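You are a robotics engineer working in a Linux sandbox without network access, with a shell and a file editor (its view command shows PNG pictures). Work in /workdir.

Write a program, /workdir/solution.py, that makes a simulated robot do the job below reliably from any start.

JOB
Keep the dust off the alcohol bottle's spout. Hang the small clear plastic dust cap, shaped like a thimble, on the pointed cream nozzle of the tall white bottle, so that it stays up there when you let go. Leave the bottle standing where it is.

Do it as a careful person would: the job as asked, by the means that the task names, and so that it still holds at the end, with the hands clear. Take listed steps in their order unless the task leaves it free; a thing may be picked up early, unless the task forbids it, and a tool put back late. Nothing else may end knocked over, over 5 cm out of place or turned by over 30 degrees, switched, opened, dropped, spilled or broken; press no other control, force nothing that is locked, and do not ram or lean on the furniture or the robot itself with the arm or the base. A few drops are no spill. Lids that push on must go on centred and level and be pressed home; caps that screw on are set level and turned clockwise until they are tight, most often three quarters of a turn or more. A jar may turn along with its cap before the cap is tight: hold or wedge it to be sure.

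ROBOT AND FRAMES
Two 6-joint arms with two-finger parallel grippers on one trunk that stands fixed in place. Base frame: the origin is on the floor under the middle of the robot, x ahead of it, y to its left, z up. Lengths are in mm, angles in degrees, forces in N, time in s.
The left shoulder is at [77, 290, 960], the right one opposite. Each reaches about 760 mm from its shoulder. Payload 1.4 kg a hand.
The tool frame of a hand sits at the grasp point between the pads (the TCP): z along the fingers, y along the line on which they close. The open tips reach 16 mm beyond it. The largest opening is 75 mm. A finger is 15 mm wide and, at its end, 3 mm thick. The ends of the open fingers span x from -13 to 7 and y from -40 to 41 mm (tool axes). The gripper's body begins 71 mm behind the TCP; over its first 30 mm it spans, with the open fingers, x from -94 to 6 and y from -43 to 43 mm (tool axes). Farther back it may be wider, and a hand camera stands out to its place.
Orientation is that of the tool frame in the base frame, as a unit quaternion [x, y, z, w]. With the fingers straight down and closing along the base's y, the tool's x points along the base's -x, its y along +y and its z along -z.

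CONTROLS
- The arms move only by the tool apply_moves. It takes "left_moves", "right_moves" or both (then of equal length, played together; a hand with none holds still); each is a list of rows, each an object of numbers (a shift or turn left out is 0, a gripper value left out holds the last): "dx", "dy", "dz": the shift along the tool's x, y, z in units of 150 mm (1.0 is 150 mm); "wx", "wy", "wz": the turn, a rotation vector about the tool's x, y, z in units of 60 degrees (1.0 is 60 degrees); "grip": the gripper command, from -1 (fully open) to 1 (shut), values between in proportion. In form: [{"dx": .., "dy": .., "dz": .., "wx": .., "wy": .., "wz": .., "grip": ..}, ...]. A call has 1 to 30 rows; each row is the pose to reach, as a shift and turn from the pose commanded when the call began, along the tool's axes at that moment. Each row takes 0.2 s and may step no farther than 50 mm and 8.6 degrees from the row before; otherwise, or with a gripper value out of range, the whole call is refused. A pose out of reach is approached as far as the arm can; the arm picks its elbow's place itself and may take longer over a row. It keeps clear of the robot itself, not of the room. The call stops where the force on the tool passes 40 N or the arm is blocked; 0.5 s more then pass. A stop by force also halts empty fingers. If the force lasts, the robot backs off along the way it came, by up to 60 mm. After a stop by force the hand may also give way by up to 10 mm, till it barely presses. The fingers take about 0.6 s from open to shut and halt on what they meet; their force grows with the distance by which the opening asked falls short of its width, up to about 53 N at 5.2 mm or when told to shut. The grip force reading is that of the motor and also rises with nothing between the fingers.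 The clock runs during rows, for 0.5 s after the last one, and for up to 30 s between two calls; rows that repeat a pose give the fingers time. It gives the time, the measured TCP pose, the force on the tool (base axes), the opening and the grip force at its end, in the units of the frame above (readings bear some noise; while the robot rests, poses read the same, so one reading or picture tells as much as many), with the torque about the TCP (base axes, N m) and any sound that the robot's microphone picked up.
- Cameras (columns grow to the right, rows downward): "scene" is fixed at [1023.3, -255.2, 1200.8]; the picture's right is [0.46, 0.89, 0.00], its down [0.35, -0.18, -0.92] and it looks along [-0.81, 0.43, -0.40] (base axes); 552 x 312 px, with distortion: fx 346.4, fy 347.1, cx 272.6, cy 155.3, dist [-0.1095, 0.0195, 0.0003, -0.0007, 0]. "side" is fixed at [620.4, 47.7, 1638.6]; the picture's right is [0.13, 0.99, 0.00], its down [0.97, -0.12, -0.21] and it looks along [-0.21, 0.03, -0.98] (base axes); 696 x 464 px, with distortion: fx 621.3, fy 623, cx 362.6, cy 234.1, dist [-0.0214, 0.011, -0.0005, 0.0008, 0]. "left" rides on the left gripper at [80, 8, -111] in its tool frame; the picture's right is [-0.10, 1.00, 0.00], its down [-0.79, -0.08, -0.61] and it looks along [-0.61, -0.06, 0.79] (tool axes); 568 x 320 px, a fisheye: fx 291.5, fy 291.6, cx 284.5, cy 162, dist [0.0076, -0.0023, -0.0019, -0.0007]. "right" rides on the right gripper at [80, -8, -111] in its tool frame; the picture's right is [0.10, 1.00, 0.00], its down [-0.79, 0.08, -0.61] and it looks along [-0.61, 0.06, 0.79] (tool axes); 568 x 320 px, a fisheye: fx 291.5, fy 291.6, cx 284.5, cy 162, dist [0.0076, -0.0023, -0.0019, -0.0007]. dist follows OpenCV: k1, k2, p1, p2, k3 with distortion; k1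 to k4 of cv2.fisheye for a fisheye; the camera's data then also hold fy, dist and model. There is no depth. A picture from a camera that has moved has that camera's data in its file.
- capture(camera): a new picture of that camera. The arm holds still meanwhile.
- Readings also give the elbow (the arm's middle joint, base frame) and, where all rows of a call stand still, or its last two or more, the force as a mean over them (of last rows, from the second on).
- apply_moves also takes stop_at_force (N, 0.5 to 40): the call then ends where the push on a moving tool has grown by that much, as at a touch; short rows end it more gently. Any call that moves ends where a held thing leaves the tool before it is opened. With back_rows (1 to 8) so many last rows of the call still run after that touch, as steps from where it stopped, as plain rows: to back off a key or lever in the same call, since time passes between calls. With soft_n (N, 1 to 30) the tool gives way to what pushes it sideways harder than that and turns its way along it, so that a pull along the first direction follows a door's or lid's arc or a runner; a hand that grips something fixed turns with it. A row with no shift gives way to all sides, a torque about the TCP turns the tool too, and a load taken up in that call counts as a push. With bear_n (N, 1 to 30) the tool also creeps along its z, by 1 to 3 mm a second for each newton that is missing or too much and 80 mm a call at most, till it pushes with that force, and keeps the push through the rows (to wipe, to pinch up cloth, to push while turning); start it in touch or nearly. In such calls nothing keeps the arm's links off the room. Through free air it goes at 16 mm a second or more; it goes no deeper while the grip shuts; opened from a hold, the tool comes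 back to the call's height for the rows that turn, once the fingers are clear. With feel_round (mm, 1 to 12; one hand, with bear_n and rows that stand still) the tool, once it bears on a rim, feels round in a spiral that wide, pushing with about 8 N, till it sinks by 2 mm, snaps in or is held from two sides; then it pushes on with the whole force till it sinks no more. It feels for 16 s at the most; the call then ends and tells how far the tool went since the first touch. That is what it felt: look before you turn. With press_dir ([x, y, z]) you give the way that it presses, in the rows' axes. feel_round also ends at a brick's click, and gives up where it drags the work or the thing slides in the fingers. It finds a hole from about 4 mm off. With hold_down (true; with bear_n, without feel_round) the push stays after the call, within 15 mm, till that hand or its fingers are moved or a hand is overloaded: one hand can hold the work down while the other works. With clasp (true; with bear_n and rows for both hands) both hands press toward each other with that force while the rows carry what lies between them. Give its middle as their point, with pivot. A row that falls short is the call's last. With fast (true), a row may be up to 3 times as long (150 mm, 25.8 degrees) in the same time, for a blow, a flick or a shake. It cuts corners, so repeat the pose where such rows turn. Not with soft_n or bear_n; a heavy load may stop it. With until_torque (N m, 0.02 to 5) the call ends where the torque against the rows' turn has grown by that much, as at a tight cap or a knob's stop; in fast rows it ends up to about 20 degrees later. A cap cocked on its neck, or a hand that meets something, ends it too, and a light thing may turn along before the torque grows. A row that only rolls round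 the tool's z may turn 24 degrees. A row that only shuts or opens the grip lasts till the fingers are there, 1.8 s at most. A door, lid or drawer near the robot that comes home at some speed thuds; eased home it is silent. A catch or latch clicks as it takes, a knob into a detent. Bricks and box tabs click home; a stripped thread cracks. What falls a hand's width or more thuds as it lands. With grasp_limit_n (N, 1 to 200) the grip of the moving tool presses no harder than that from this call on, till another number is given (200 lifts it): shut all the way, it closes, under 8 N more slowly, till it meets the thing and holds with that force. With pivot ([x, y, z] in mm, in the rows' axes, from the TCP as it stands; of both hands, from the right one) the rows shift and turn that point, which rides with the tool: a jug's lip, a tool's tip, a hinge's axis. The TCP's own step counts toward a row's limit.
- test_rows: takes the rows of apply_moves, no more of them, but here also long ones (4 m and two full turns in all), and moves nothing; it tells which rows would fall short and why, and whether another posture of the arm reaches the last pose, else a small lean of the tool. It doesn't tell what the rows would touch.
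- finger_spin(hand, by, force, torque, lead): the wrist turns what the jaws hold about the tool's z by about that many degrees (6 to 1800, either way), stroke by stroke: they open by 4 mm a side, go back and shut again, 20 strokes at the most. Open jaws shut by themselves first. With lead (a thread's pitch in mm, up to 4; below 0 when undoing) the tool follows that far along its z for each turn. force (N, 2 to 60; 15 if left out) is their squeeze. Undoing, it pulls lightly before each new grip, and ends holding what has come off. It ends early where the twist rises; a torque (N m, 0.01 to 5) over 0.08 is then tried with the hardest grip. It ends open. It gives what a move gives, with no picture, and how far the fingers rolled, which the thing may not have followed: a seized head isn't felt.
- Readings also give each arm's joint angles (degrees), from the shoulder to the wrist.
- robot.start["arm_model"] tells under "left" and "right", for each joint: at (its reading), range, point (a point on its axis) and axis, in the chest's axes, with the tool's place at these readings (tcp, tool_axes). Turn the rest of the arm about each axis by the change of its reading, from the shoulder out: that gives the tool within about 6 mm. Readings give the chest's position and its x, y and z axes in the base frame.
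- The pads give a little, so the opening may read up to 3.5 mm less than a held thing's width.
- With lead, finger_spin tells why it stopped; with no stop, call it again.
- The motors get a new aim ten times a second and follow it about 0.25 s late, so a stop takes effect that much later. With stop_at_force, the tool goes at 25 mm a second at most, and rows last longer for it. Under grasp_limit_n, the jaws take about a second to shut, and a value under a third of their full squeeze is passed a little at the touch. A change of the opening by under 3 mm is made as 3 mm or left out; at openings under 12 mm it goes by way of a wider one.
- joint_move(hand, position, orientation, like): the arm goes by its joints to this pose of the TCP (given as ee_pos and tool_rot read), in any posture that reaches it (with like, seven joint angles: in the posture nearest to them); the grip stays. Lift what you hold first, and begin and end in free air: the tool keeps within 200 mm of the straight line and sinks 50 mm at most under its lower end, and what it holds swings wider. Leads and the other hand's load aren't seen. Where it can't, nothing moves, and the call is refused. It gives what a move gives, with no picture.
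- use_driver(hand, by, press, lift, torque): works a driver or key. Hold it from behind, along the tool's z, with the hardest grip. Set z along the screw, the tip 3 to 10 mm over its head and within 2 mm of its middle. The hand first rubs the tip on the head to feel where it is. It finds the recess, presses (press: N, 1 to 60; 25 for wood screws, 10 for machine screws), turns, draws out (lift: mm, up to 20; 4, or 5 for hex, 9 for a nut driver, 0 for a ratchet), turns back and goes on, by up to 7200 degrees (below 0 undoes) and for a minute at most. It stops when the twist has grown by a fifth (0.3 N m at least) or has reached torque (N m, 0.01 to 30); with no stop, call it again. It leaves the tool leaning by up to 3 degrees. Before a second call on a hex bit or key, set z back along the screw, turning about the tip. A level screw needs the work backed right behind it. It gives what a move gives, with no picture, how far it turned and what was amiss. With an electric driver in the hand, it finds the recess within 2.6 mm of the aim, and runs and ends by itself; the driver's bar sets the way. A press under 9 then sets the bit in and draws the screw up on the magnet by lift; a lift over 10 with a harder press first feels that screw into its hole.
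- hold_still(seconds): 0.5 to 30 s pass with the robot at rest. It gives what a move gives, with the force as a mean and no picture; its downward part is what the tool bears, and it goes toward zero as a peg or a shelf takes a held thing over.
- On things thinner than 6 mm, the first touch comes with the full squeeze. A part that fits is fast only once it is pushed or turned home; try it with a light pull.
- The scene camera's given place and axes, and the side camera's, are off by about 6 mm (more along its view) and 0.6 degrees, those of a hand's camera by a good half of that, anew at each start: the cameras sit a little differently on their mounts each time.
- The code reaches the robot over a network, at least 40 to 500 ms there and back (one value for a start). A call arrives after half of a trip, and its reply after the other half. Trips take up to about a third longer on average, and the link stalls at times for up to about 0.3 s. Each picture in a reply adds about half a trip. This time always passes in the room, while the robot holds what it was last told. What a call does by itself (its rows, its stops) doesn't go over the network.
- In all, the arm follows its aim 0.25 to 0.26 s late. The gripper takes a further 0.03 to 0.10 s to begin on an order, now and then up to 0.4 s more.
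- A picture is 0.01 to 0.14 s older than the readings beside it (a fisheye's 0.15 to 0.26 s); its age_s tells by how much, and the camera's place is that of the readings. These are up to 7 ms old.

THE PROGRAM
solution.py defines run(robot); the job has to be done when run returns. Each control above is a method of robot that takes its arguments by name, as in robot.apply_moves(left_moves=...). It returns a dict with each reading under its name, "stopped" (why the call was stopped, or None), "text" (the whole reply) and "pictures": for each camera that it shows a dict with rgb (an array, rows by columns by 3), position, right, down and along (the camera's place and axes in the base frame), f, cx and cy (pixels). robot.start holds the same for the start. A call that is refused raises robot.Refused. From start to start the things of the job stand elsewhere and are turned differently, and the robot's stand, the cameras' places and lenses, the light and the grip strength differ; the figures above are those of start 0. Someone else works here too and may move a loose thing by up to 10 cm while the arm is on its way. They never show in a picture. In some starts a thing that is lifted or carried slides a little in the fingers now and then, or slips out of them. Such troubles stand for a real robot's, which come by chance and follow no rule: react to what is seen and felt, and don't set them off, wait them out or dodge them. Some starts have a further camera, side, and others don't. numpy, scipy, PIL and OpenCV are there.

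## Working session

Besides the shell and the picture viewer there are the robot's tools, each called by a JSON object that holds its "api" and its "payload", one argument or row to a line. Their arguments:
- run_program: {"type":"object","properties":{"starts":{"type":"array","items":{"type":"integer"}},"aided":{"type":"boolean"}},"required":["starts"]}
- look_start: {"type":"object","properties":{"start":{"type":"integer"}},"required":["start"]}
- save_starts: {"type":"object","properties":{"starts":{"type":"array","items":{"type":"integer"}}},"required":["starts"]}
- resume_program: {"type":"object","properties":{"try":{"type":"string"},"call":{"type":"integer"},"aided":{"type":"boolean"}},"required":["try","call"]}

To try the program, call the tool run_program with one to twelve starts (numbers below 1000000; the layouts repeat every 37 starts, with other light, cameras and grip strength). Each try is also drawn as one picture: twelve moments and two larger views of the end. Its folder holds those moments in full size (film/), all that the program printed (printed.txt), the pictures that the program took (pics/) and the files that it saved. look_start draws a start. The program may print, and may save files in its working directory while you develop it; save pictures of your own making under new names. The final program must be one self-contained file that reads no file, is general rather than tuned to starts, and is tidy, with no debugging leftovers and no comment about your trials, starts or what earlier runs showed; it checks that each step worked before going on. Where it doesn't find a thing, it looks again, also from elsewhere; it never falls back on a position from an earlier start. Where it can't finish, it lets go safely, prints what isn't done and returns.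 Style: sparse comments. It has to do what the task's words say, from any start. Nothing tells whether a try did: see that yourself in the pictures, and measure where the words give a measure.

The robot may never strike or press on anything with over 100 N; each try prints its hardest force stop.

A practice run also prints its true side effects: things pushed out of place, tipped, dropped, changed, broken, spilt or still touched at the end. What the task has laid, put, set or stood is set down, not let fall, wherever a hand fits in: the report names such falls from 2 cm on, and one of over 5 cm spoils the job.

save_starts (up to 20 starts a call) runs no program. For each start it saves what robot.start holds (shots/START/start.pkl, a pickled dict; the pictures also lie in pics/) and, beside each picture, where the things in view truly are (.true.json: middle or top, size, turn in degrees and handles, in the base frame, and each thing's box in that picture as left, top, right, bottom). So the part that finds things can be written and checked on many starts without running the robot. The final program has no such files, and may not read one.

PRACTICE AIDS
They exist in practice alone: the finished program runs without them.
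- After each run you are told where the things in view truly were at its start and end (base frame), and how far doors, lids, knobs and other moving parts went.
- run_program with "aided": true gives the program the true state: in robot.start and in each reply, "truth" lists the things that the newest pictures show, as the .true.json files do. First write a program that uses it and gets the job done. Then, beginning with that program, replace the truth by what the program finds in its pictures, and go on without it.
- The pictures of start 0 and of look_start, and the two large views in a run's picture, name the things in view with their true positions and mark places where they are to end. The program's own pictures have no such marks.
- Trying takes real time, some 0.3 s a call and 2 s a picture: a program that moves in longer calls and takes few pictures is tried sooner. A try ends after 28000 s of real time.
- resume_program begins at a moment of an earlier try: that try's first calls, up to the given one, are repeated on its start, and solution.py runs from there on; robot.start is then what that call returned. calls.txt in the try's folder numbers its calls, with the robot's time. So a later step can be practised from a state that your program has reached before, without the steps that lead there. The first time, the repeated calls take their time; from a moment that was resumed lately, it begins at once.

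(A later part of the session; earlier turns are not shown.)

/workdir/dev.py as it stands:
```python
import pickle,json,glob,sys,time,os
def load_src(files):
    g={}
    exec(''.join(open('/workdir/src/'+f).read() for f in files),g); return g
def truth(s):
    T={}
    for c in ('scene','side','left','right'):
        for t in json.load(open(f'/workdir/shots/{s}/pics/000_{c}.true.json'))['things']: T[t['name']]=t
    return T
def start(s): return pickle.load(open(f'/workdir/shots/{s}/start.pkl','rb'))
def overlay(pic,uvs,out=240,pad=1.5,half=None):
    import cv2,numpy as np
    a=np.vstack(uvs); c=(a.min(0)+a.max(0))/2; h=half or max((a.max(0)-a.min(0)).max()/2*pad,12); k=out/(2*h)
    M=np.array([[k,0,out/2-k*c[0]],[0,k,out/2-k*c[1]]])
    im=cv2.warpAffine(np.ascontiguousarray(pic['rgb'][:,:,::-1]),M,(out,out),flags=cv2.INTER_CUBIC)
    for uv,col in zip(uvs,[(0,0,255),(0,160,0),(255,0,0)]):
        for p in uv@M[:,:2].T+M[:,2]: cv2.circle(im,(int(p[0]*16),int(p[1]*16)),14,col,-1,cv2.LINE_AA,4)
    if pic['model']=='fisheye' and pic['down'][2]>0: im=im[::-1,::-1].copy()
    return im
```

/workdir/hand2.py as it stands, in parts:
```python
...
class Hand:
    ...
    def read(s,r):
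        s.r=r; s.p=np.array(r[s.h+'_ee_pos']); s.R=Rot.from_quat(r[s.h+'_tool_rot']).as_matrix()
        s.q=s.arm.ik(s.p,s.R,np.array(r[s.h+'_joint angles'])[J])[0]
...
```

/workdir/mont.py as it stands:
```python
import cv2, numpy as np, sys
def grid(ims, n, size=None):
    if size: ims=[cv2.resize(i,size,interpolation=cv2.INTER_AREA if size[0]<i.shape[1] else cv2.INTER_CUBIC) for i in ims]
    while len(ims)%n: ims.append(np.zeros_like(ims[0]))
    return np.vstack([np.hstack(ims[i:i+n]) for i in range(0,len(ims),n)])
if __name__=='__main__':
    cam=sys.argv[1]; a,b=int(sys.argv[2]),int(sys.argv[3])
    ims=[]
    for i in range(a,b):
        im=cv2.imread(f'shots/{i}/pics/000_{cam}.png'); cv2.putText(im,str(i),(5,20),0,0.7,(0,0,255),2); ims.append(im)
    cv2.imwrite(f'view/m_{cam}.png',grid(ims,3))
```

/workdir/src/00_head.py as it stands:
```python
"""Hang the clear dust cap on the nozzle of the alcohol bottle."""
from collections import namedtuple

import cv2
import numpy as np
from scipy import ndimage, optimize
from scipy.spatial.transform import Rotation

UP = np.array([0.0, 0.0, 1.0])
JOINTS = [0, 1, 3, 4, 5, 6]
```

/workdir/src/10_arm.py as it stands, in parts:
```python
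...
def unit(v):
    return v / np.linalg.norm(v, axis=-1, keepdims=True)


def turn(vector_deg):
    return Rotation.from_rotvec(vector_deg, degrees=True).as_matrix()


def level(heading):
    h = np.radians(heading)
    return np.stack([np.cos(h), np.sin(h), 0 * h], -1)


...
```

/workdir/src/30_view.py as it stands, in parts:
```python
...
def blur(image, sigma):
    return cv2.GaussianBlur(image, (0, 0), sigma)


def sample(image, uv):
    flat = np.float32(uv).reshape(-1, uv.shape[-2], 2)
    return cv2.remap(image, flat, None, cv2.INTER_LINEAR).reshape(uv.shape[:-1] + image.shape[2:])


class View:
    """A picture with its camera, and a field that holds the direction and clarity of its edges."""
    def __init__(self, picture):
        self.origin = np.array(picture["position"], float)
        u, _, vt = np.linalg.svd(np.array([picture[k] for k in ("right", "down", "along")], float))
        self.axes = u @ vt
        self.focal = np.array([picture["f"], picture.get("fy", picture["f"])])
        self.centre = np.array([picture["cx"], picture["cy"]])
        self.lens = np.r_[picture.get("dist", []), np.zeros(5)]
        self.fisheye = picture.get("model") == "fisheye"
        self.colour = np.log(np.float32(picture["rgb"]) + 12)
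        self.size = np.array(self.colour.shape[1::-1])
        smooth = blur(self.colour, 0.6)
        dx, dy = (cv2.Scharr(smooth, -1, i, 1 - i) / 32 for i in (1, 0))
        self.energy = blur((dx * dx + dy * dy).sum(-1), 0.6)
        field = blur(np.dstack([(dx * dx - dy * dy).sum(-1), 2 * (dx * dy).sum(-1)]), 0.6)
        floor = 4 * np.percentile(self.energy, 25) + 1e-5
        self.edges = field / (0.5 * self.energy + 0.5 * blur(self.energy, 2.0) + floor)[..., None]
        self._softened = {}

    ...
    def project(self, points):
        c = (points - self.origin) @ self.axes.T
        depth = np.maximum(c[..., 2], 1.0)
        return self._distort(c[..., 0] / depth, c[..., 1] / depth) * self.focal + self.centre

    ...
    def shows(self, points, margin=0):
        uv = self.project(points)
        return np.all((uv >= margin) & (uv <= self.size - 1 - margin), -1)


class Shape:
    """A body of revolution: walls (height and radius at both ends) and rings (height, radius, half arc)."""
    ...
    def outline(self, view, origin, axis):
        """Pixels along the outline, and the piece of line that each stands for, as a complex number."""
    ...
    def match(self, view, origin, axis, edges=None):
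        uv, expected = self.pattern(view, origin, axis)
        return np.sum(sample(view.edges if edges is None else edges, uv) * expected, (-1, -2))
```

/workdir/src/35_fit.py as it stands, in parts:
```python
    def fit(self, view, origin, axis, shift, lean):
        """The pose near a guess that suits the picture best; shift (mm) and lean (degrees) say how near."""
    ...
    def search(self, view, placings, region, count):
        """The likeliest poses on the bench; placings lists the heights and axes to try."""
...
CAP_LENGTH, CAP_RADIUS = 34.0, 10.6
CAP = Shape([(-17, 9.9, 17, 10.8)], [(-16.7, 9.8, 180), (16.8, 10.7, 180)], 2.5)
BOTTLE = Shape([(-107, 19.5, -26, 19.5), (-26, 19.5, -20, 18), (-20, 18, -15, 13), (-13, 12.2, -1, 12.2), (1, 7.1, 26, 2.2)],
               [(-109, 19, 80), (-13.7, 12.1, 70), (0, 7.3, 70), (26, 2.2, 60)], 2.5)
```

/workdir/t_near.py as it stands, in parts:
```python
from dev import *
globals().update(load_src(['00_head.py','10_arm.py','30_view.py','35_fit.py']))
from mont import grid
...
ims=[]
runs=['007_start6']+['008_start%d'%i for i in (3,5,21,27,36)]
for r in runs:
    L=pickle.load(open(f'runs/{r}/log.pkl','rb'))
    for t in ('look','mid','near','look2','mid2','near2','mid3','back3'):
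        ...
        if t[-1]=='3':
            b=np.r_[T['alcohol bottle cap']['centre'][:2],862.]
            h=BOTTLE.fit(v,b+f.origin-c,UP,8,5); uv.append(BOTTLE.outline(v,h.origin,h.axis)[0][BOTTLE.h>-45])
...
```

View /workdir/view/a.png

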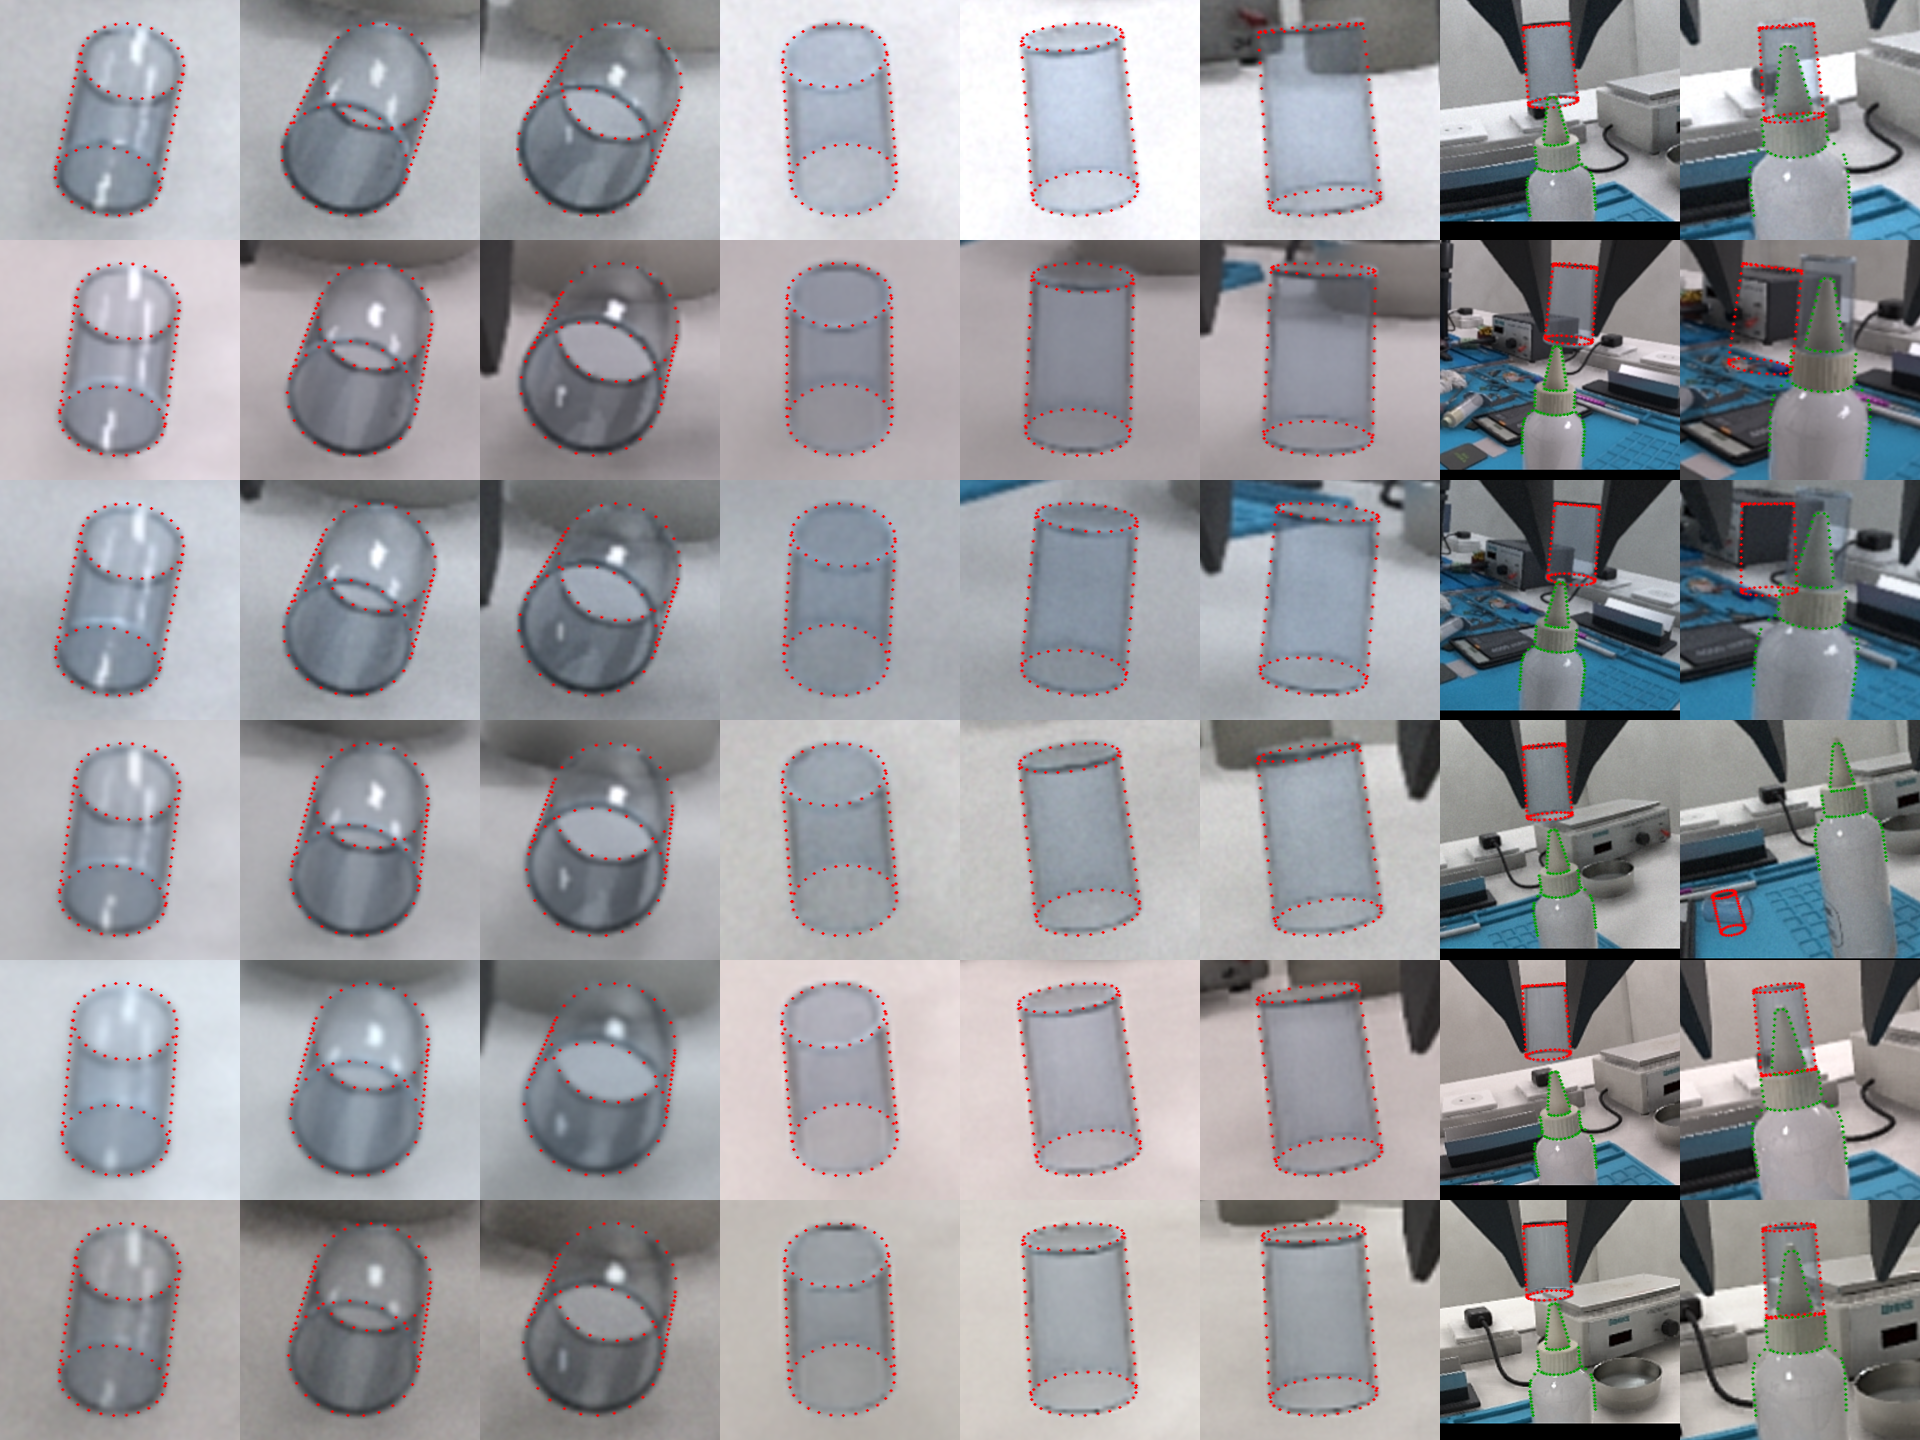

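```bash
cd /workdir && cat > t_prof.py <<'E'
from dev import *
globals().update(load_src(['00_head.py','10_arm.py','30_view.py','35_fit.py']))
from mont import grid
np.set_printoptions(precision=1,suppress=True,linewidth=200)
print(truth(0)['alcohol bottle'],truth(0)['alcohol bottle cap'],truth(0)['clear dust cap'])
runs=['007_start6']+['008_start%d'%i for i in (2,3,5,16,21,27,36)]
acc=[];cols=[]
hs=np.arange(32,-70,-0.125); rs=np.arange(-26,26,0.125)
for r in runs:
    L=pickle.load(open(f'runs/{r}/log.pkl','rb'))
    for t in ('mid3','over3'):
        e=[x for x in L if x[0]==t][0]; T={k['name']:k for k in e[3]}
        if 'alcohol bottle cap' not in T: continue
        v=View(e[2]); b=np.r_[T['alcohol bottle cap']['centre'][:2],862.]
        h=BOTTLE.fit(v,b+[0,0,8],UP,10,5)
        ac=unit(np.cross(h.axis,v.origin-h.origin))
        P=h.origin+hs[:,None,None]*h.axis+rs[None,:,None]*ac
        uv=v.project(P); im=cv2.remap(e[2]['rgb'],np.float32(uv),None,cv2.INTER_CUBIC)
        acc.append(np.hypot(*sample(v.edges,uv).transpose(2,0,1))); cols.append(im[:,:,::-1])
A=np.mean(acc,0); A=(A+A[:,::-1])/2; A=cv2.cvtColor(np.uint8(np.clip(A*220,0,255)),cv2.COLOR_GRAY2BGR)
ims=[A,np.uint8(np.median(cols,0)),cols[2].copy(),cols[6].copy()]
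for im in ims:
    for h in range(30,-70,-10): cv2.putText(im,str(h),(0,int((32-h)*8)+4),0,0.4,(0,0,255)); cv2.line(im,(28,int((32-h)*8)),(40,int((32-h)*8)),(0,0,255))
    for s in (-1,1):
        for h,r,sd in zip(BOTTLE.h,BOTTLE.r,BOTTLE.side):
            if sd: cv2.circle(im,(int((26+s*r)*8),int((32-h)*8)),1,(0,0,255),-1)
cv2.imwrite('view/a.png',np.hstack(ims))
E
python t_prof.py
```

```text
{'name': 'alcohol bottle', 'centre': [538.0, 156.0, 806.0], 'size': [39.0, 39.0, 106.0], 'yaw': -86.0, 'tilt': 0, 'foot_top_z': [753.0, 859.0]} {'name': 'alcohol bottle cap', 'centre': [538.0, 156.0, 868.0], 'size': [25.0, 24.0, 40.0], 'yaw': -86.0, 'tilt': 0, 'foot_top_z': [848.0, 888.0]} {'name': 'clear dust cap', 'centre': [587.0, -20.0, 761.0], 'size': [22.0, 22.0, 34.0], 'yaw': -90.0, 'tilt': 89, 'foot_top_z': [749.0, 772.0], 'box': [288, 205, 303, 226]}
```

View /workdir/view/a.png

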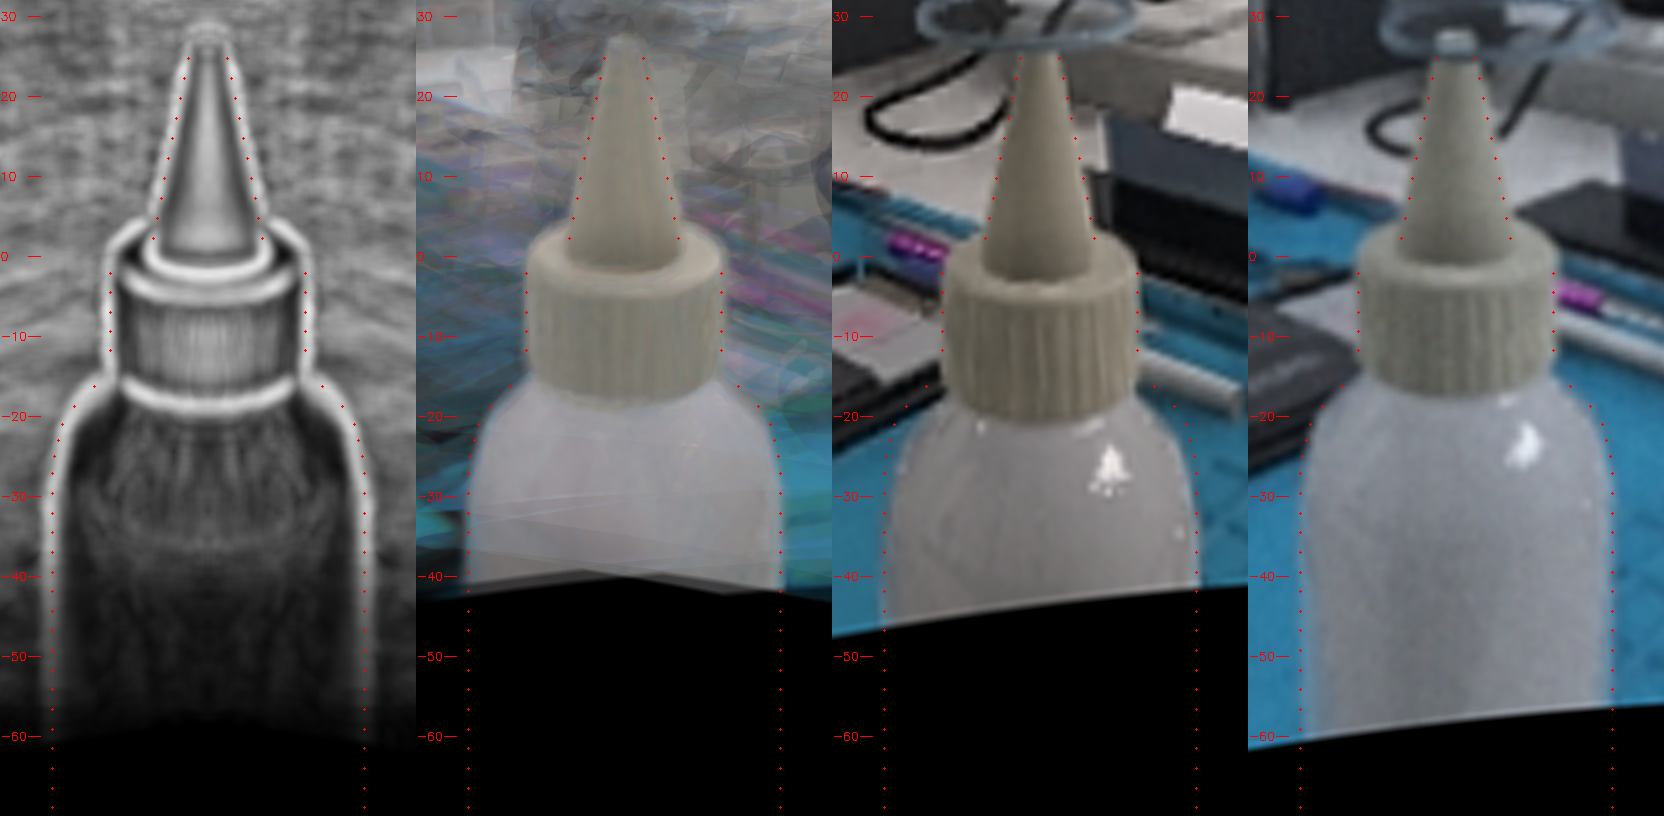

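```bash
cd /workdir && cat > t_shape.py <<'E'
from dev import *
import sys
src=''.join(open('src/'+f).read() for f in ['00_head.py','10_arm.py','30_view.py','35_fit.py'])
if sys.argv[1]=='lin': src=src.replace('smooth = blur(self.colour, 0.6)','smooth = blur(np.float32(picture["rgb"]) / 128, 0.6)')
exec(src)
np.set_printoptions(precision=2,suppress=True,linewidth=200)
def nozzle(p):
    c0,c1,tip,rc,hb,ht,rt,s0,s1,s2,hs=p
    return Shape([(-42,19.5,-30,s0),(-30,s0,-24,s1),(-24,s1,-20,s2),(-20,s2,-16,hs),(-13,rc,-2,rc),(4,c0,25,c1)],[(hb,rc-0.2,70),(0,c0+(c0-c1)*4/21,70),(ht,rt,60),(tip,c1-0.2,60)],2.0)
def cap(p):
    r0,r1,h0,q0,h1,q1=p
    return Shape([(-16,r0,16,r1)],[(h0,q0,180),(h1,q1,180)],2.5)
runs=['007_start6']+['008_start%d'%i for i in (2,3,5,16,21,27,36)]
B=[];C=[];H=[]
pb=np.array([6.5,2.4,26,12.3,-13.9,-1,12,19.2,17.8,15.8,12]); pc=np.array([9.9,10.8,-16.7,9.8,16.8,10.7])
for r in runs:
    for e in pickle.load(open(f'runs/{r}/log.pkl','rb')):
        T={k['name']:k for k in e[3]}; t=e[0]
        if e[1]=='scene' or 'clear dust cap' not in T: continue
        c=np.array(T['clear dust cap']['centre'],float); v=View(e[2])
        if t in('look','mid','near','look2','mid2','near2'):
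            C.append([v,cap(pc).fit(v,c+[0,0,8],level(0.) if t[-1]!='2' else -UP,10,6)])
        if t in('far3','mid3','over3','in3','down3') and 'alcohol bottle cap' in T:
            b=np.r_[T['alcohol bottle cap']['centre'][:2],862.]
            f=cap(pc).fit(v,c+[0,0,8],-UP,8,5)
            B.append([v,nozzle(pb).fit(v,b+f.origin-c,UP,5,4),f,b-c,t,r])
def tune(make,p,D):
    for it in range(3):
        o=np.array([d[1].origin for d in D]); 
        f=lambda p:-np.mean([make(p).match(d[0],d[1].origin,d[1].axis) for d in D]) if 0 else -(lambda s:np.mean([s.match(d[0],d[1].origin,d[1].axis) for d in D]))(make(p))
        p=optimize.minimize(f,p,method='Powell',bounds=[(x-1,x+1) for x in p],options=dict(maxiter=2,xtol=0.03)).x
        s=make(p)
        for d in D: d[1]=s.fit(d[0],d[1].origin,d[1].axis,[2,2,6],4)
        print(p,-f(p))
    return p
pc=tune(cap,pc,C); pb=tune(nozzle,pb,B)
E=[]
for v,h,f,rel,t,r in B:
    f=cap(pc).fit(v,f.origin,f.axis,[2,2,6],4)
    # compare in a frame levelled by the bottle's own axis
    w=np.cross(h.axis,UP); Rl=turn(np.degrees(w))
    e=v.axes@(Rl@(h.origin-f.origin)-rel); E.append(e)
E=np.array(E); print('mean',E.mean(0),'sd',E.std(0)); print(E[:,2].round(0))
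E
python t_shape.py log & python t_shape.py lin > /tmp/lin.txt; wait; cat /tmp/lin.txt
```

```text
[  9.84  10.72 -16.73   9.81  16.84  10.64] 1.0192584706741288
[  9.81  10.73 -16.72   9.81  16.84  10.6 ] 1.019640702760618
[  9.81  10.72 -16.73   9.81  16.84  10.59] 1.019605895328609
[  6.57   2.28  26.68  12.1  -14.01  -0.98  11.7   19.24  18.06  15.32  12.14] 0.8278133676143234
[  6.55   2.28  26.9   12.08 -14.02  -1.    11.55  19.31  18.08  15.04  12.14] 0.831619455044778
[  6.55   2.28  26.91  12.08 -14.01  -1.05  11.38  19.36  18.1   14.93  12.14] 0.8333613317552413
mean [-0.25  0.91  3.76] sd [2.63 1.74 3.66]
[ 5. 11. -1.  5.  6.  8.  3. -1. -5.  2.  3.  1.  3.  8.  8. 10.  7.  2.  3.  7.  4.  9.  2.  2.  3.  1.  9.  4.  5.  3.  4.  4.  1.  3.  7.  9. -3. -1. -3.  2.]
[  9.87  10.79 -16.73   9.8   16.81  10.66] 1.023315485806352
[  9.84  10.78 -16.77   9.8   16.83  10.62] 1.0241290498255569
[  9.84  10.76 -16.77   9.8   16.82  10.59] 1.024340241191514
[  6.55   2.33  26.92  12.09 -14.04  -1.01  11.59  19.2   18.01  15.3   12.14] 0.8446499166195593
[  6.56   2.33  26.98  12.09 -14.04  -1.06  11.39  19.26  18.04  15.07  12.15] 0.8475239720792487
[  6.55   2.33  27.02  12.09 -14.04  -1.07  11.37  19.26  18.07  14.89  12.14] 0.8487395498278965
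mean [0.03 1.35 2.88] sd [1.37 3.03 4.78]
[  3.  10.   0.   2.   6.   2.   4.   1. -12.   2.   5.   2.   5.   6.   8.   5.   9.   2.   4.   7.  -0.   4.   2.   5.   4.   2.   9.   4.   5.   3.   4.  -8. -10.   7.   7.  10.  -2.  -1.  -4.
   1.]
```

```bash
cd /workdir && python - <<'E'
s=open('src/35_fit.py').read()
i=s.index('CAP = Shape')
s=s[:i]+'''CAP = Shape([(-16, 9.83, 16, 10.75)], [(-16.75, 9.8, 180), (16.83, 10.6, 180)], 2.0)
NECK = [(-30, 19.3, -24, 18.1), (-24, 18.1, -20, 14.9), (-20, 14.9, -16, 12.1), (-13, 12.1, -2, 12.1), (4, 6.55, 25, 2.3)]
NECK_RINGS = [(-14, 11.9, 70), (-1.05, 11.4, 60), (0, 7.35, 70), (27, 2.1, 60)]
NOZZLE = Shape([(-42, 19.5, -30, 19.3)] + NECK, NECK_RINGS, 1.5)
BOTTLE = Shape([(-107, 19.5, -30, 19.5)] + NECK, [(-109, 19, 80)] + NECK_RINGS, 3.0)
'''
open('src/35_fit.py','w').write(s)
E
cat > t_rel.py <<'E'
from dev import *
import sys
from mont import grid
src=''.join(open('src/'+f).read() for f in ['00_head.py','10_arm.py','30_view.py','35_fit.py'])
if sys.argv[1]=='lin': src=src.replace('smooth = blur(self.colour, 0.6)','smooth = blur(np.float32(picture["rgb"]) / 128, 0.6)')
exec(src)
np.set_printoptions(precision=1,suppress=True,linewidth=200)
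runs=['007_start6']+['008_start%d'%i for i in (2,3,5,16,21,27,36)]
ims=[]
for r in runs:
    rows=[]
    for e in pickle.load(open(f'runs/{r}/log.pkl','rb')):
        T={k['name']:k for k in e[3]}; t=e[0]
        if e[1]=='scene' or 'clear dust cap' not in T: continue
        c=np.array(T['clear dust cap']['centre'],float); v=View(e[2])
        if t in('far3','mid3','over3','in3','down3') and 'alcohol bottle cap' in T:
            b=np.r_[T['alcohol bottle cap']['centre'][:2],862.]
            f=CAP.fit(v,c+[0,0,8],-UP,8,5); f=CAP.fit(v,f.origin,f.axis,[1,1,6],4)
            h=NOZZLE.fit(v,b+f.origin-c,UP,5,4); h=NOZZLE.fit(v,h.origin,h.axis,[1,1,6],4)
            z=lambda P:(P-v.origin)@v.axes[2]
            rows.append([z(f.origin),z(h.origin)-(b-c)@v.axes[2],f.score*100,h.score*100])
            if t=='over3': ims.append(overlay(e[2],[CAP.outline(v,f.origin,f.axis)[0],NOZZLE.outline(v,h.origin,h.axis)[0]],470,1.05))
    a=np.array(rows).T; print(r,'cap',a[0],'bottle',a[1],a[2].round(),a[3].round())
cv2.imwrite('view/a.png',grid(ims,4))
E
python t_rel.py lin > /tmp/lin.txt; python t_rel.py log; cat /tmp/lin.txt
```

```text
007_start6 cap [147.3 147.7 148.5 146.4 146.2] bottle [152.9 152.7 148.6 151.4 150.9] [ 86.  88. 100.  81.  80.] [79. 83. 78. 85. 94.]
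008_start2 cap [154.  153.9 156.9 151.3 149.1] bottle [153.8 152.6 151.9 142.3 151.5] [80. 78. 78. 72. 78.] [91. 89. 62. 29. 86.]
008_start3 cap [138.1 137.7 136.5 132.4 132. ] bottle [140.2 139.5 141.7 139.5 139.3] [ 97.  98. 100.  91.  95.] [90. 94. 82. 84. 89.]
008_start5 cap [140.7 141.4 143.1 140.7 137.4] bottle [148.9 146.8 146.  144.6 144.4] [95. 89. 98. 86. 89.] [84. 86. 85. 84. 85.]
008_start16 cap [148.4 142.  142.4 148.7 149.2] bottle [144.  146.9 147.6 148.2 148.1] [74. 75. 76. 76. 77.] [86. 85. 85. 85. 84.]
008_start21 cap [142.8 142.9 142.6 142.1 142.2] bottle [149.1 149.4 147.2 147.  146. ] [ 96.  97.  98. 100. 102.] [74. 84. 86. 78. 75.]
008_start27 cap [149.  146.4 146.1 143.5 145.2] bottle [153.5 151.1 149.9 150.2 150. ] [99. 98. 99. 90. 86.] [86. 91. 92. 93. 89.]
008_start36 cap [154.7 158.1 157.5 159.6 156. ] bottle [165.7 156.6 156.9 157.6 157. ] [92. 97. 94. 85. 83.] [64. 85. 88. 82. 86.]
007_start6 cap [148.  148.2 148.7 150.4 144.6] bottle [153.5 153.9 148.8 151.6 151.3] [ 86.  88. 100.  82.  80.] [80. 85. 78. 86. 94.]
008_start2 cap [154.2 157.9 157.8 152.8 148.7] bottle [155.5 153.1 152.2 143.  152. ] [80. 80. 80. 73. 76.] [94. 92. 64. 29. 86.]
008_start3 cap [137.8 137.7 136.8 135.7 132.2] bottle [142.4 140.5 141.7 139.9 139.5] [97. 98. 98. 89. 94.] [94. 97. 86. 84. 89.]
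008_start5 cap [145.4 141.3 143.7 140.7 137.9] bottle [150.6 148.5 147.3 145.3 144.8] [94. 87. 96. 86. 89.] [87. 88. 86. 83. 84.]
008_start16 cap [148.  142.7 142.1 148.5 148.7] bottle [145.3 147.9 148.5 148.8 149.1] [74. 73. 74. 76. 77.] [88. 88. 88. 88. 87.]
008_start21 cap [142.9 142.6 142.6 142.  142.6] bottle [149.2 149.5 147.4 147.  146.1] [ 96.  97.  98.  99. 102.] [74. 85. 87. 78. 74.]
008_start27 cap [148.9 157.8 157.9 143.  143.2] bottle [153.3 151.8 149.8 150.3 150. ] [100. 100. 100.  90.  87.] [89. 94. 94. 95. 90.]
008_start36 cap [153.9 158.8 158.5 154.7 156.3] bottle [165.7 156.5 156.8 157.5 156.6] [94. 98. 95. 87. 83.] [65. 87. 89. 82. 87.]
```

View /workdir/view/a.png

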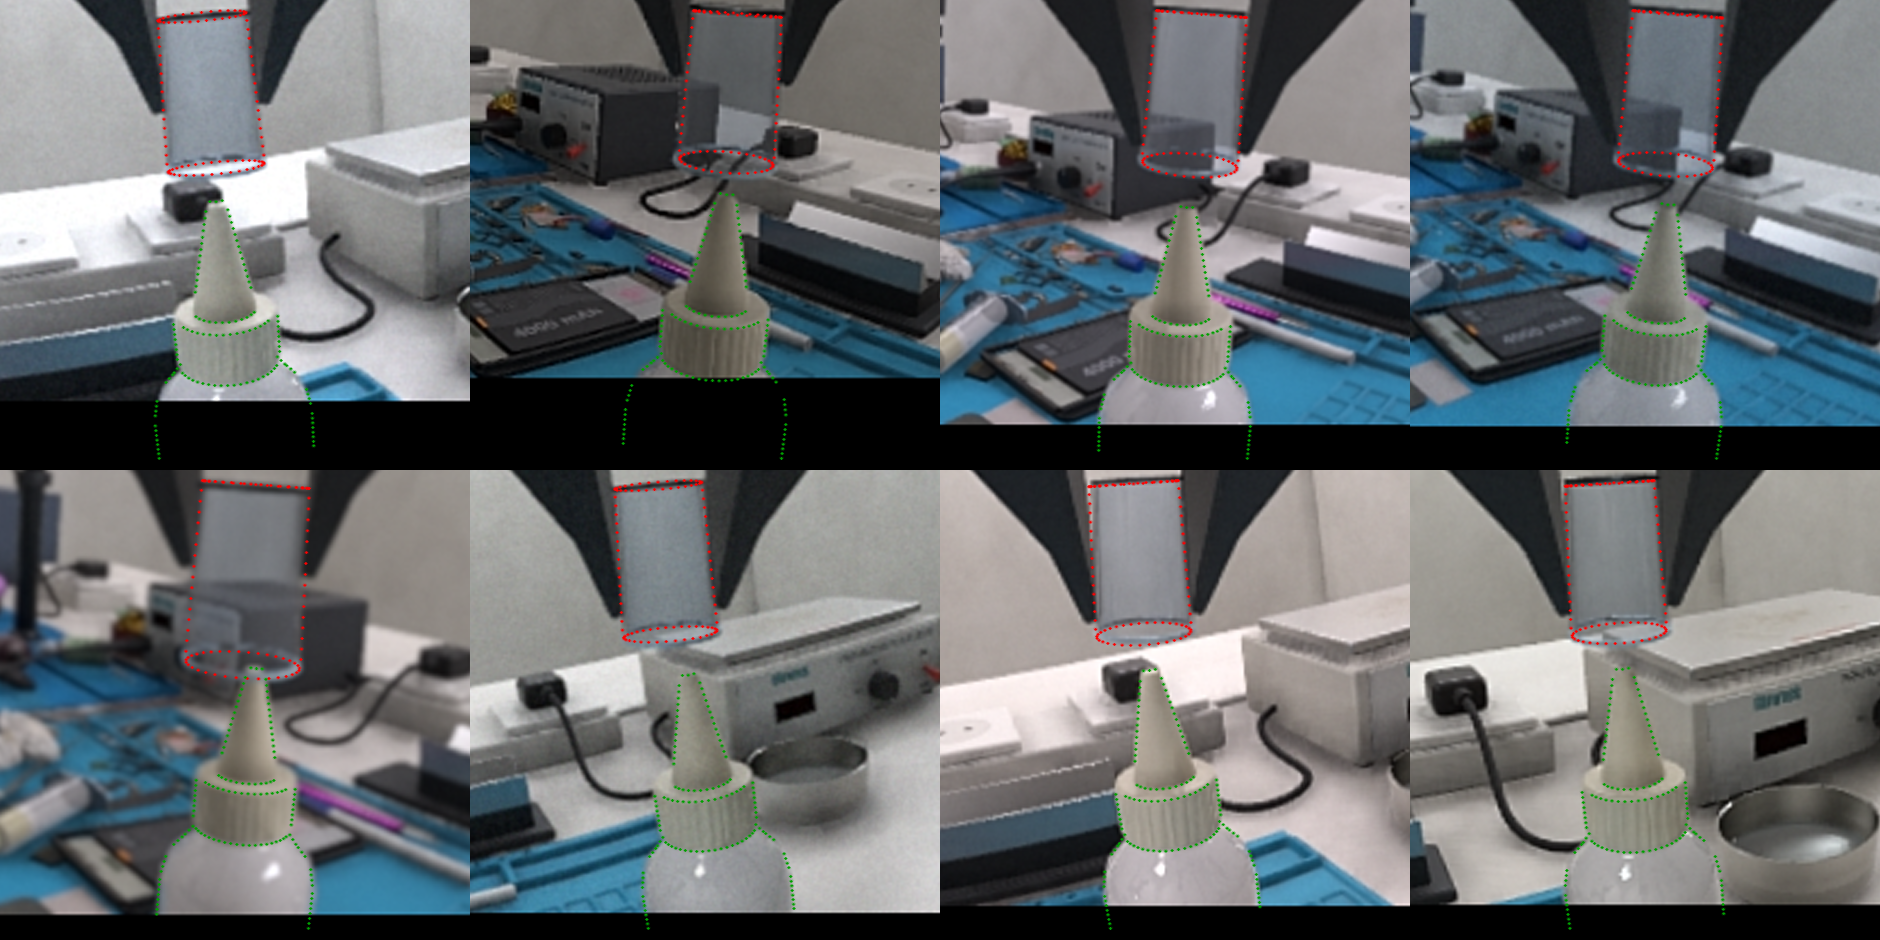

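```bash
cd /workdir && cat > t_far.py <<'E'
from dev import *
import sys
globals().update(load_src(['00_head.py','10_arm.py','30_view.py','35_fit.py']))
from multiprocessing import Pool
cv2.setNumThreads(1)
region=lambda p: 330<p[0]<800 and -380<p[1]<380
PL=[(761.,level(float(h))) for h in range(0,180,15)]+[(767.,-UP)]
def one(a):
    s,cam=a; st=start(s); T=truth(s); v=View(st['pictures'][cam]); out={}
    for nm,shape,pl,P in (('cap',CAP,PL,np.array(T['clear dust cap']['centre'],float)),('bot',BOTTLE,[(862.,UP)],np.r_[T['alcohol bottle']['centre'][:2],862.])):
        t0=time.time(); c=shape.search(v,pl,region,8); dt=time.time()-t0
        c=[shape.fit(v,f.origin,f.axis,[2,2,10],5 if nm=='cap' else 2) for f in c]
        out[nm]=([tuple(f) for f in c],P,dt,bool(v.shows(P,5)))
    return s,cam,out
if __name__=='__main__':
    R=Pool(2).map(one,[(s,c) for c in ('scene','side','right') for s in range(37)])
    pickle.dump(R,open('/tmp/far.pkl','wb'))
    for nm in ('cap','bot'):
      for cam in ('scene','side','right'):
        rows=[]
        for s,c,o in R:
            if c!=cam: continue
            C,P,dt,vis=o[nm]; tol=60 if cam=='right' else 35
            g=[f[2] for f in C if np.linalg.norm((f[0]-P)[:2])<tol]; b=[f[2] for f in C if np.linalg.norm((f[0]-P)[:2])>=tol]
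            rows.append((max(g,default=0),max(b,default=0),dt))
        a=np.array(rows); print(nm,cam,'time %.1f'%a[:,2].mean(),'wins',(a[:,0]>a[:,1]).sum()); print('  true ',np.int32(a[:,0]*100)); print('  false',np.int32(a[:,1]*100))
E
time python -c "
import numpy as np; np.set_printoptions(linewidth=200)
import runpy; runpy.run_path('t_far.py',run_name='__main__')" 2>&1 | tail -30
```

```text
"""
Traceback (most recent call last):
  File "t_far.py", line 10, in one
    for nm,shape,pl,P in (('cap',CAP,PL,np.array(T['clear dust cap']['centre'],float)),('bot',BOTTLE,[(862.,UP)],np.r_[T['alcohol bottle']['centre'][:2],862.])):
                                                                                                                       ~^^^^^^^^^^^^^^^^^^
KeyError: 'alcohol bottle'
"""

The above exception was the direct cause of the following exception:

Traceback (most recent call last):
  File "<string>", line 3, in <module>
    import runpy; runpy.run_path('t_far.py',run_name='__main__')
                  ~~~~~~~~~~~~~~^^^^^^^^^^^^^^^^^^^^^^^^^^^^^^^^
  File "t_far.py", line 16, in <module>
    R=Pool(2).map(one,[(s,c) for c in ('scene','side','right') for s in range(37)])
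KeyError: 'alcohol bottle'
real	1m30.488s
user	2m43.215s
sys	0m4.019s
```

```bash
cd /workdir && sed -i "s/T\['alcohol bottle'\]\['centre'\]/(T.get('alcohol bottle') or T['alcohol bottle cap'])['centre']/; s/^cv2.setNumThreads(1)/cv2.setNumThreads(1); np.set_printoptions(linewidth=200)/" t_far.py && export OMP_NUM_THREADS=1 OPENBLAS_NUM_THREADS=1 && time python t_far.py 2>&1 | tail -30
```

```text
cap scene time 0.4 wins 35
  true  [92 89 85 88 88 86 90 94 79 94 71 76 90 82 75 75 87 65 85 86 90 94 85 89 93 90 83 87 94 89 86 80 89 84 80 89 93]
  false [60 84 84 59 64 72 72 89 70 69 57 66 63 72 67 63 67 67 73 57 64 89 76 60 64 65 59 68 90 61 62 68 67 87 65 73 70]
cap side time 1.1 wins 6
  true  [ 94  97  81  84  78  89  89  71  91  79  96  70  92 104  93 100  89  83  85  86  88  80  92  79  84  79  95  73  94  76  75  86  79  91  72  82  74]
  false [110 109 101  74  94 106  71  89 111  98 109  89 107 107  92 112  85  92 106 105 107  83 107 101  96  88  71 101  77  92  87  90  86 108  90 100  86]
cap right time 0.5 wins 13
  true  [70 75 71  0  0  0 75 73 69  0 66 54  0 67 74 77  0 62 77 68  0 77 78  0 77  0 70  0 65 76 70  0 71  0 71 63 67]
  false [66 72 70 79 76 80 62 74 76 66 69 62 69 70 78 70 77 83 86 64 77 78 65 82 76 81 73 65 77 64 66 89 81 66 62 62 58]
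bot scene time 0.2 wins 36
  true  [ 97  77  92  95  84  86 105 104  90  90  75   0  96  69 101  76 102  85  74  81  77  99  77  94  93  73 100  85  92 101  92 106 105  83  71 104 104]
  false [55 50 40 45 53 54 48 46 55 58 33 86 43 50 47 36 58 45 52 55 45 43 56 43 48 45 43 44 43 54 53 40 51 43 38 47 55]
bot side time 0.4 wins 37
  true  [ 88  80  85  97  85  89  93  89  88  91  93  61  90  89  87  89  79 100  89  91  88  93  90  93  86  91  90  80  93  89  96  95  69  92  92  92  95]
  false [62 57 56 48 50 54 46 44 52 53 74 51 50 57 60 59 53 43 59 59 47 52 64 45 64 64 40 60 54 42 43 50 50 52 49 42 63]
bot right time 0.2 wins 4
  true  [ 0 45 39 36  0  0  0  0  0  0  0  0 41  0  0  0 37 37  0  0 33  0  0  0  0  0 81  0  0  0 57  0 38  0 75  0  0]
  false [44 44 45 57 44 52 44 43 41 47 44 68 41 46 42 42 49 40 50 40 46 45 48 45 44 40 49 46 51 46 48 37 49 46 41 43 44]
real	1m55.012s
user	3m40.114s
sys	0m5.147s
```

```bash
cd /workdir && cat > t_app.py <<'E'
from dev import *
globals().update(load_src(['00_head.py','10_arm.py','30_view.py','35_fit.py']))
np.set_printoptions(precision=2,suppress=True,linewidth=200)
R=pickle.load(open('/tmp/far.pkl','rb'))
def io(v,o,a):
    ray=unit(o-v.origin); ac=unit(np.cross(a,ray)); al=np.cross(ray,ac)
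    t=np.linspace(0,2*np.pi,24,endpoint=False)[:,None]
    rim=np.cos(t)*ac+np.sin(t)*al; end=np.sign(np.sin(t)+1e-3)*a*17
    L=abs(a@al)*17+abs(a@ray)*10.5
    inner=np.array([o+ac*i+al*j*L for i in (-6,-3,0,3,6) for j in (-0.7,-0.35,0,0.35,0.7)])
    outer=o+np.clip(np.cos(t)*1.4,-1,1)*ac*16+np.clip(np.sin(t)*1.4,-1,1)*al*(L+6)
    return sample(v.colour,v.project(inner)),sample(v.colour,v.project(outer))
rows={}
for s,cam,o in R:
    v=View(start(s)['pictures'][cam]); C,P,_,_=o['cap']
    for f in C:
        i,u=io(v,f[0],f[1]); d=np.median(i,0)-np.median(u,0); tr=np.linalg.norm((f[0]-P)[:2])<(60 if cam=='right' else 35)
        mad=np.mean(np.abs(u-np.median(u,0)))
        if f[2]>0.6: rows.setdefault((cam,tr),[]).append([d.mean(),d[2]-d[0],d[1]-(d[0]+d[2])/2,mad,np.mean(np.abs(i-np.median(i,0))),np.median(u[:,2]-u[:,0]),f[2]])
for k,r in rows.items(): print(k,len(r)); print(np.percentile(r,[0,10,50,90,100],axis=0).T.round(2).tolist())
for r,tag,cam,P,a in (('008_start16','back3','scene',[438,107,770],-UP),('008_start21','back3','left',[697,201,764],level(55.))):
    e=[x for x in pickle.load(open(f'runs/{r}/log.pkl','rb')) if x[0]==tag and x[1]==cam][0]; v=View(e[2])
    f=CAP.fit(v,np.array(P,float),a,12,10); i,u=io(v,f.origin,f.axis); print(f,np.exp(np.median(i,0))-12,np.exp(np.median(u,0))-12)
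E
python t_app.py
```

```text
('scene', np.True_) 37
[[-0.25, -0.23, -0.2, -0.14, -0.09], [0.08, 0.1, 0.11, 0.13, 0.14], [-0.02, -0.01, -0.0, 0.01, 0.02], [0.01, 0.01, 0.02, 0.03, 0.05], [0.03, 0.04, 0.05, 0.07, 0.11], [-0.15, -0.11, -0.04, 0.05, 0.07], [0.66, 0.76, 0.88, 0.94, 0.95]]
('scene', np.False_) 87
[[-1.24, -0.65, -0.06, 0.77, 1.14], [-1.17, -1.04, -0.1, 0.45, 1.03], [-0.36, -0.3, -0.01, 0.14, 0.36], [0.08, 0.11, 0.28, 0.84, 1.88], [0.01, 0.02, 0.05, 0.13, 0.58], [-0.22, -0.07, 0.05, 1.05, 1.21], [0.6, 0.61, 0.66, 0.75, 0.91]]
('side', np.True_) 37
[[-0.18, -0.17, -0.16, -0.15, -0.13], [0.1, 0.1, 0.11, 0.12, 0.12], [-0.01, -0.0, 0.0, 0.0, 0.01], [0.02, 0.02, 0.03, 0.04, 0.06], [0.02, 0.03, 0.04, 0.05, 0.06], [-0.15, -0.12, -0.04, 0.04, 0.05], [0.71, 0.74, 0.85, 0.96, 1.04]]
('side', np.False_) 236
[[-1.18, -0.39, -0.02, 0.77, 1.23], [-1.06, -1.01, -0.01, 0.07, 1.01], [-0.32, -0.29, -0.01, 0.02, 0.31], [0.05, 0.11, 0.22, 0.42, 1.86], [0.01, 0.02, 0.03, 0.17, 1.02], [-0.26, -0.09, 0.11, 1.01, 1.11], [0.6, 0.62, 0.71, 0.92, 1.12]]
('right', np.True_) 24
[[-0.2, -0.17, -0.15, -0.13, -0.12], [0.04, 0.07, 0.09, 0.11, 0.12], [-0.01, -0.01, 0.0, 0.01, 0.02], [0.01, 0.02, 0.03, 0.03, 0.04], [0.05, 0.07, 0.09, 0.1, 0.11], [-0.12, -0.1, -0.01, 0.05, 0.09], [0.63, 0.66, 0.72, 0.78, 0.78]]
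('right', np.False_) 114
[[-1.1, -0.74, -0.0, 0.61, 1.33], [-0.89, -0.08, 0.01, 0.51, 0.92], [-0.25, -0.03, -0.0, 0.16, 0.31], [0.11, 0.19, 0.36, 0.5, 0.55], [0.01, 0.02, 0.05, 0.19, 0.62], [-0.2, -0.11, -0.02, 0.11, 0.87], [0.6, 0.61, 0.65, 0.77, 0.89]]
Pose(origin=array([457.5 , 127.42, 764.19]), axis=array([-0.09,  0.01, -1.  ]), score=np.float64(0.44226250058677885)) [155.56 152.   148.  ] [ 66.95 103.73 124.96]
Pose(origin=array([692.55, 199.05, 778.66]), axis=array([ 0.5 ,  0.85, -0.16]), score=np.float64(0.6685565514830022)) [ 75.46 119.43 148.75] [ 63.07 119.07 142.61]
```

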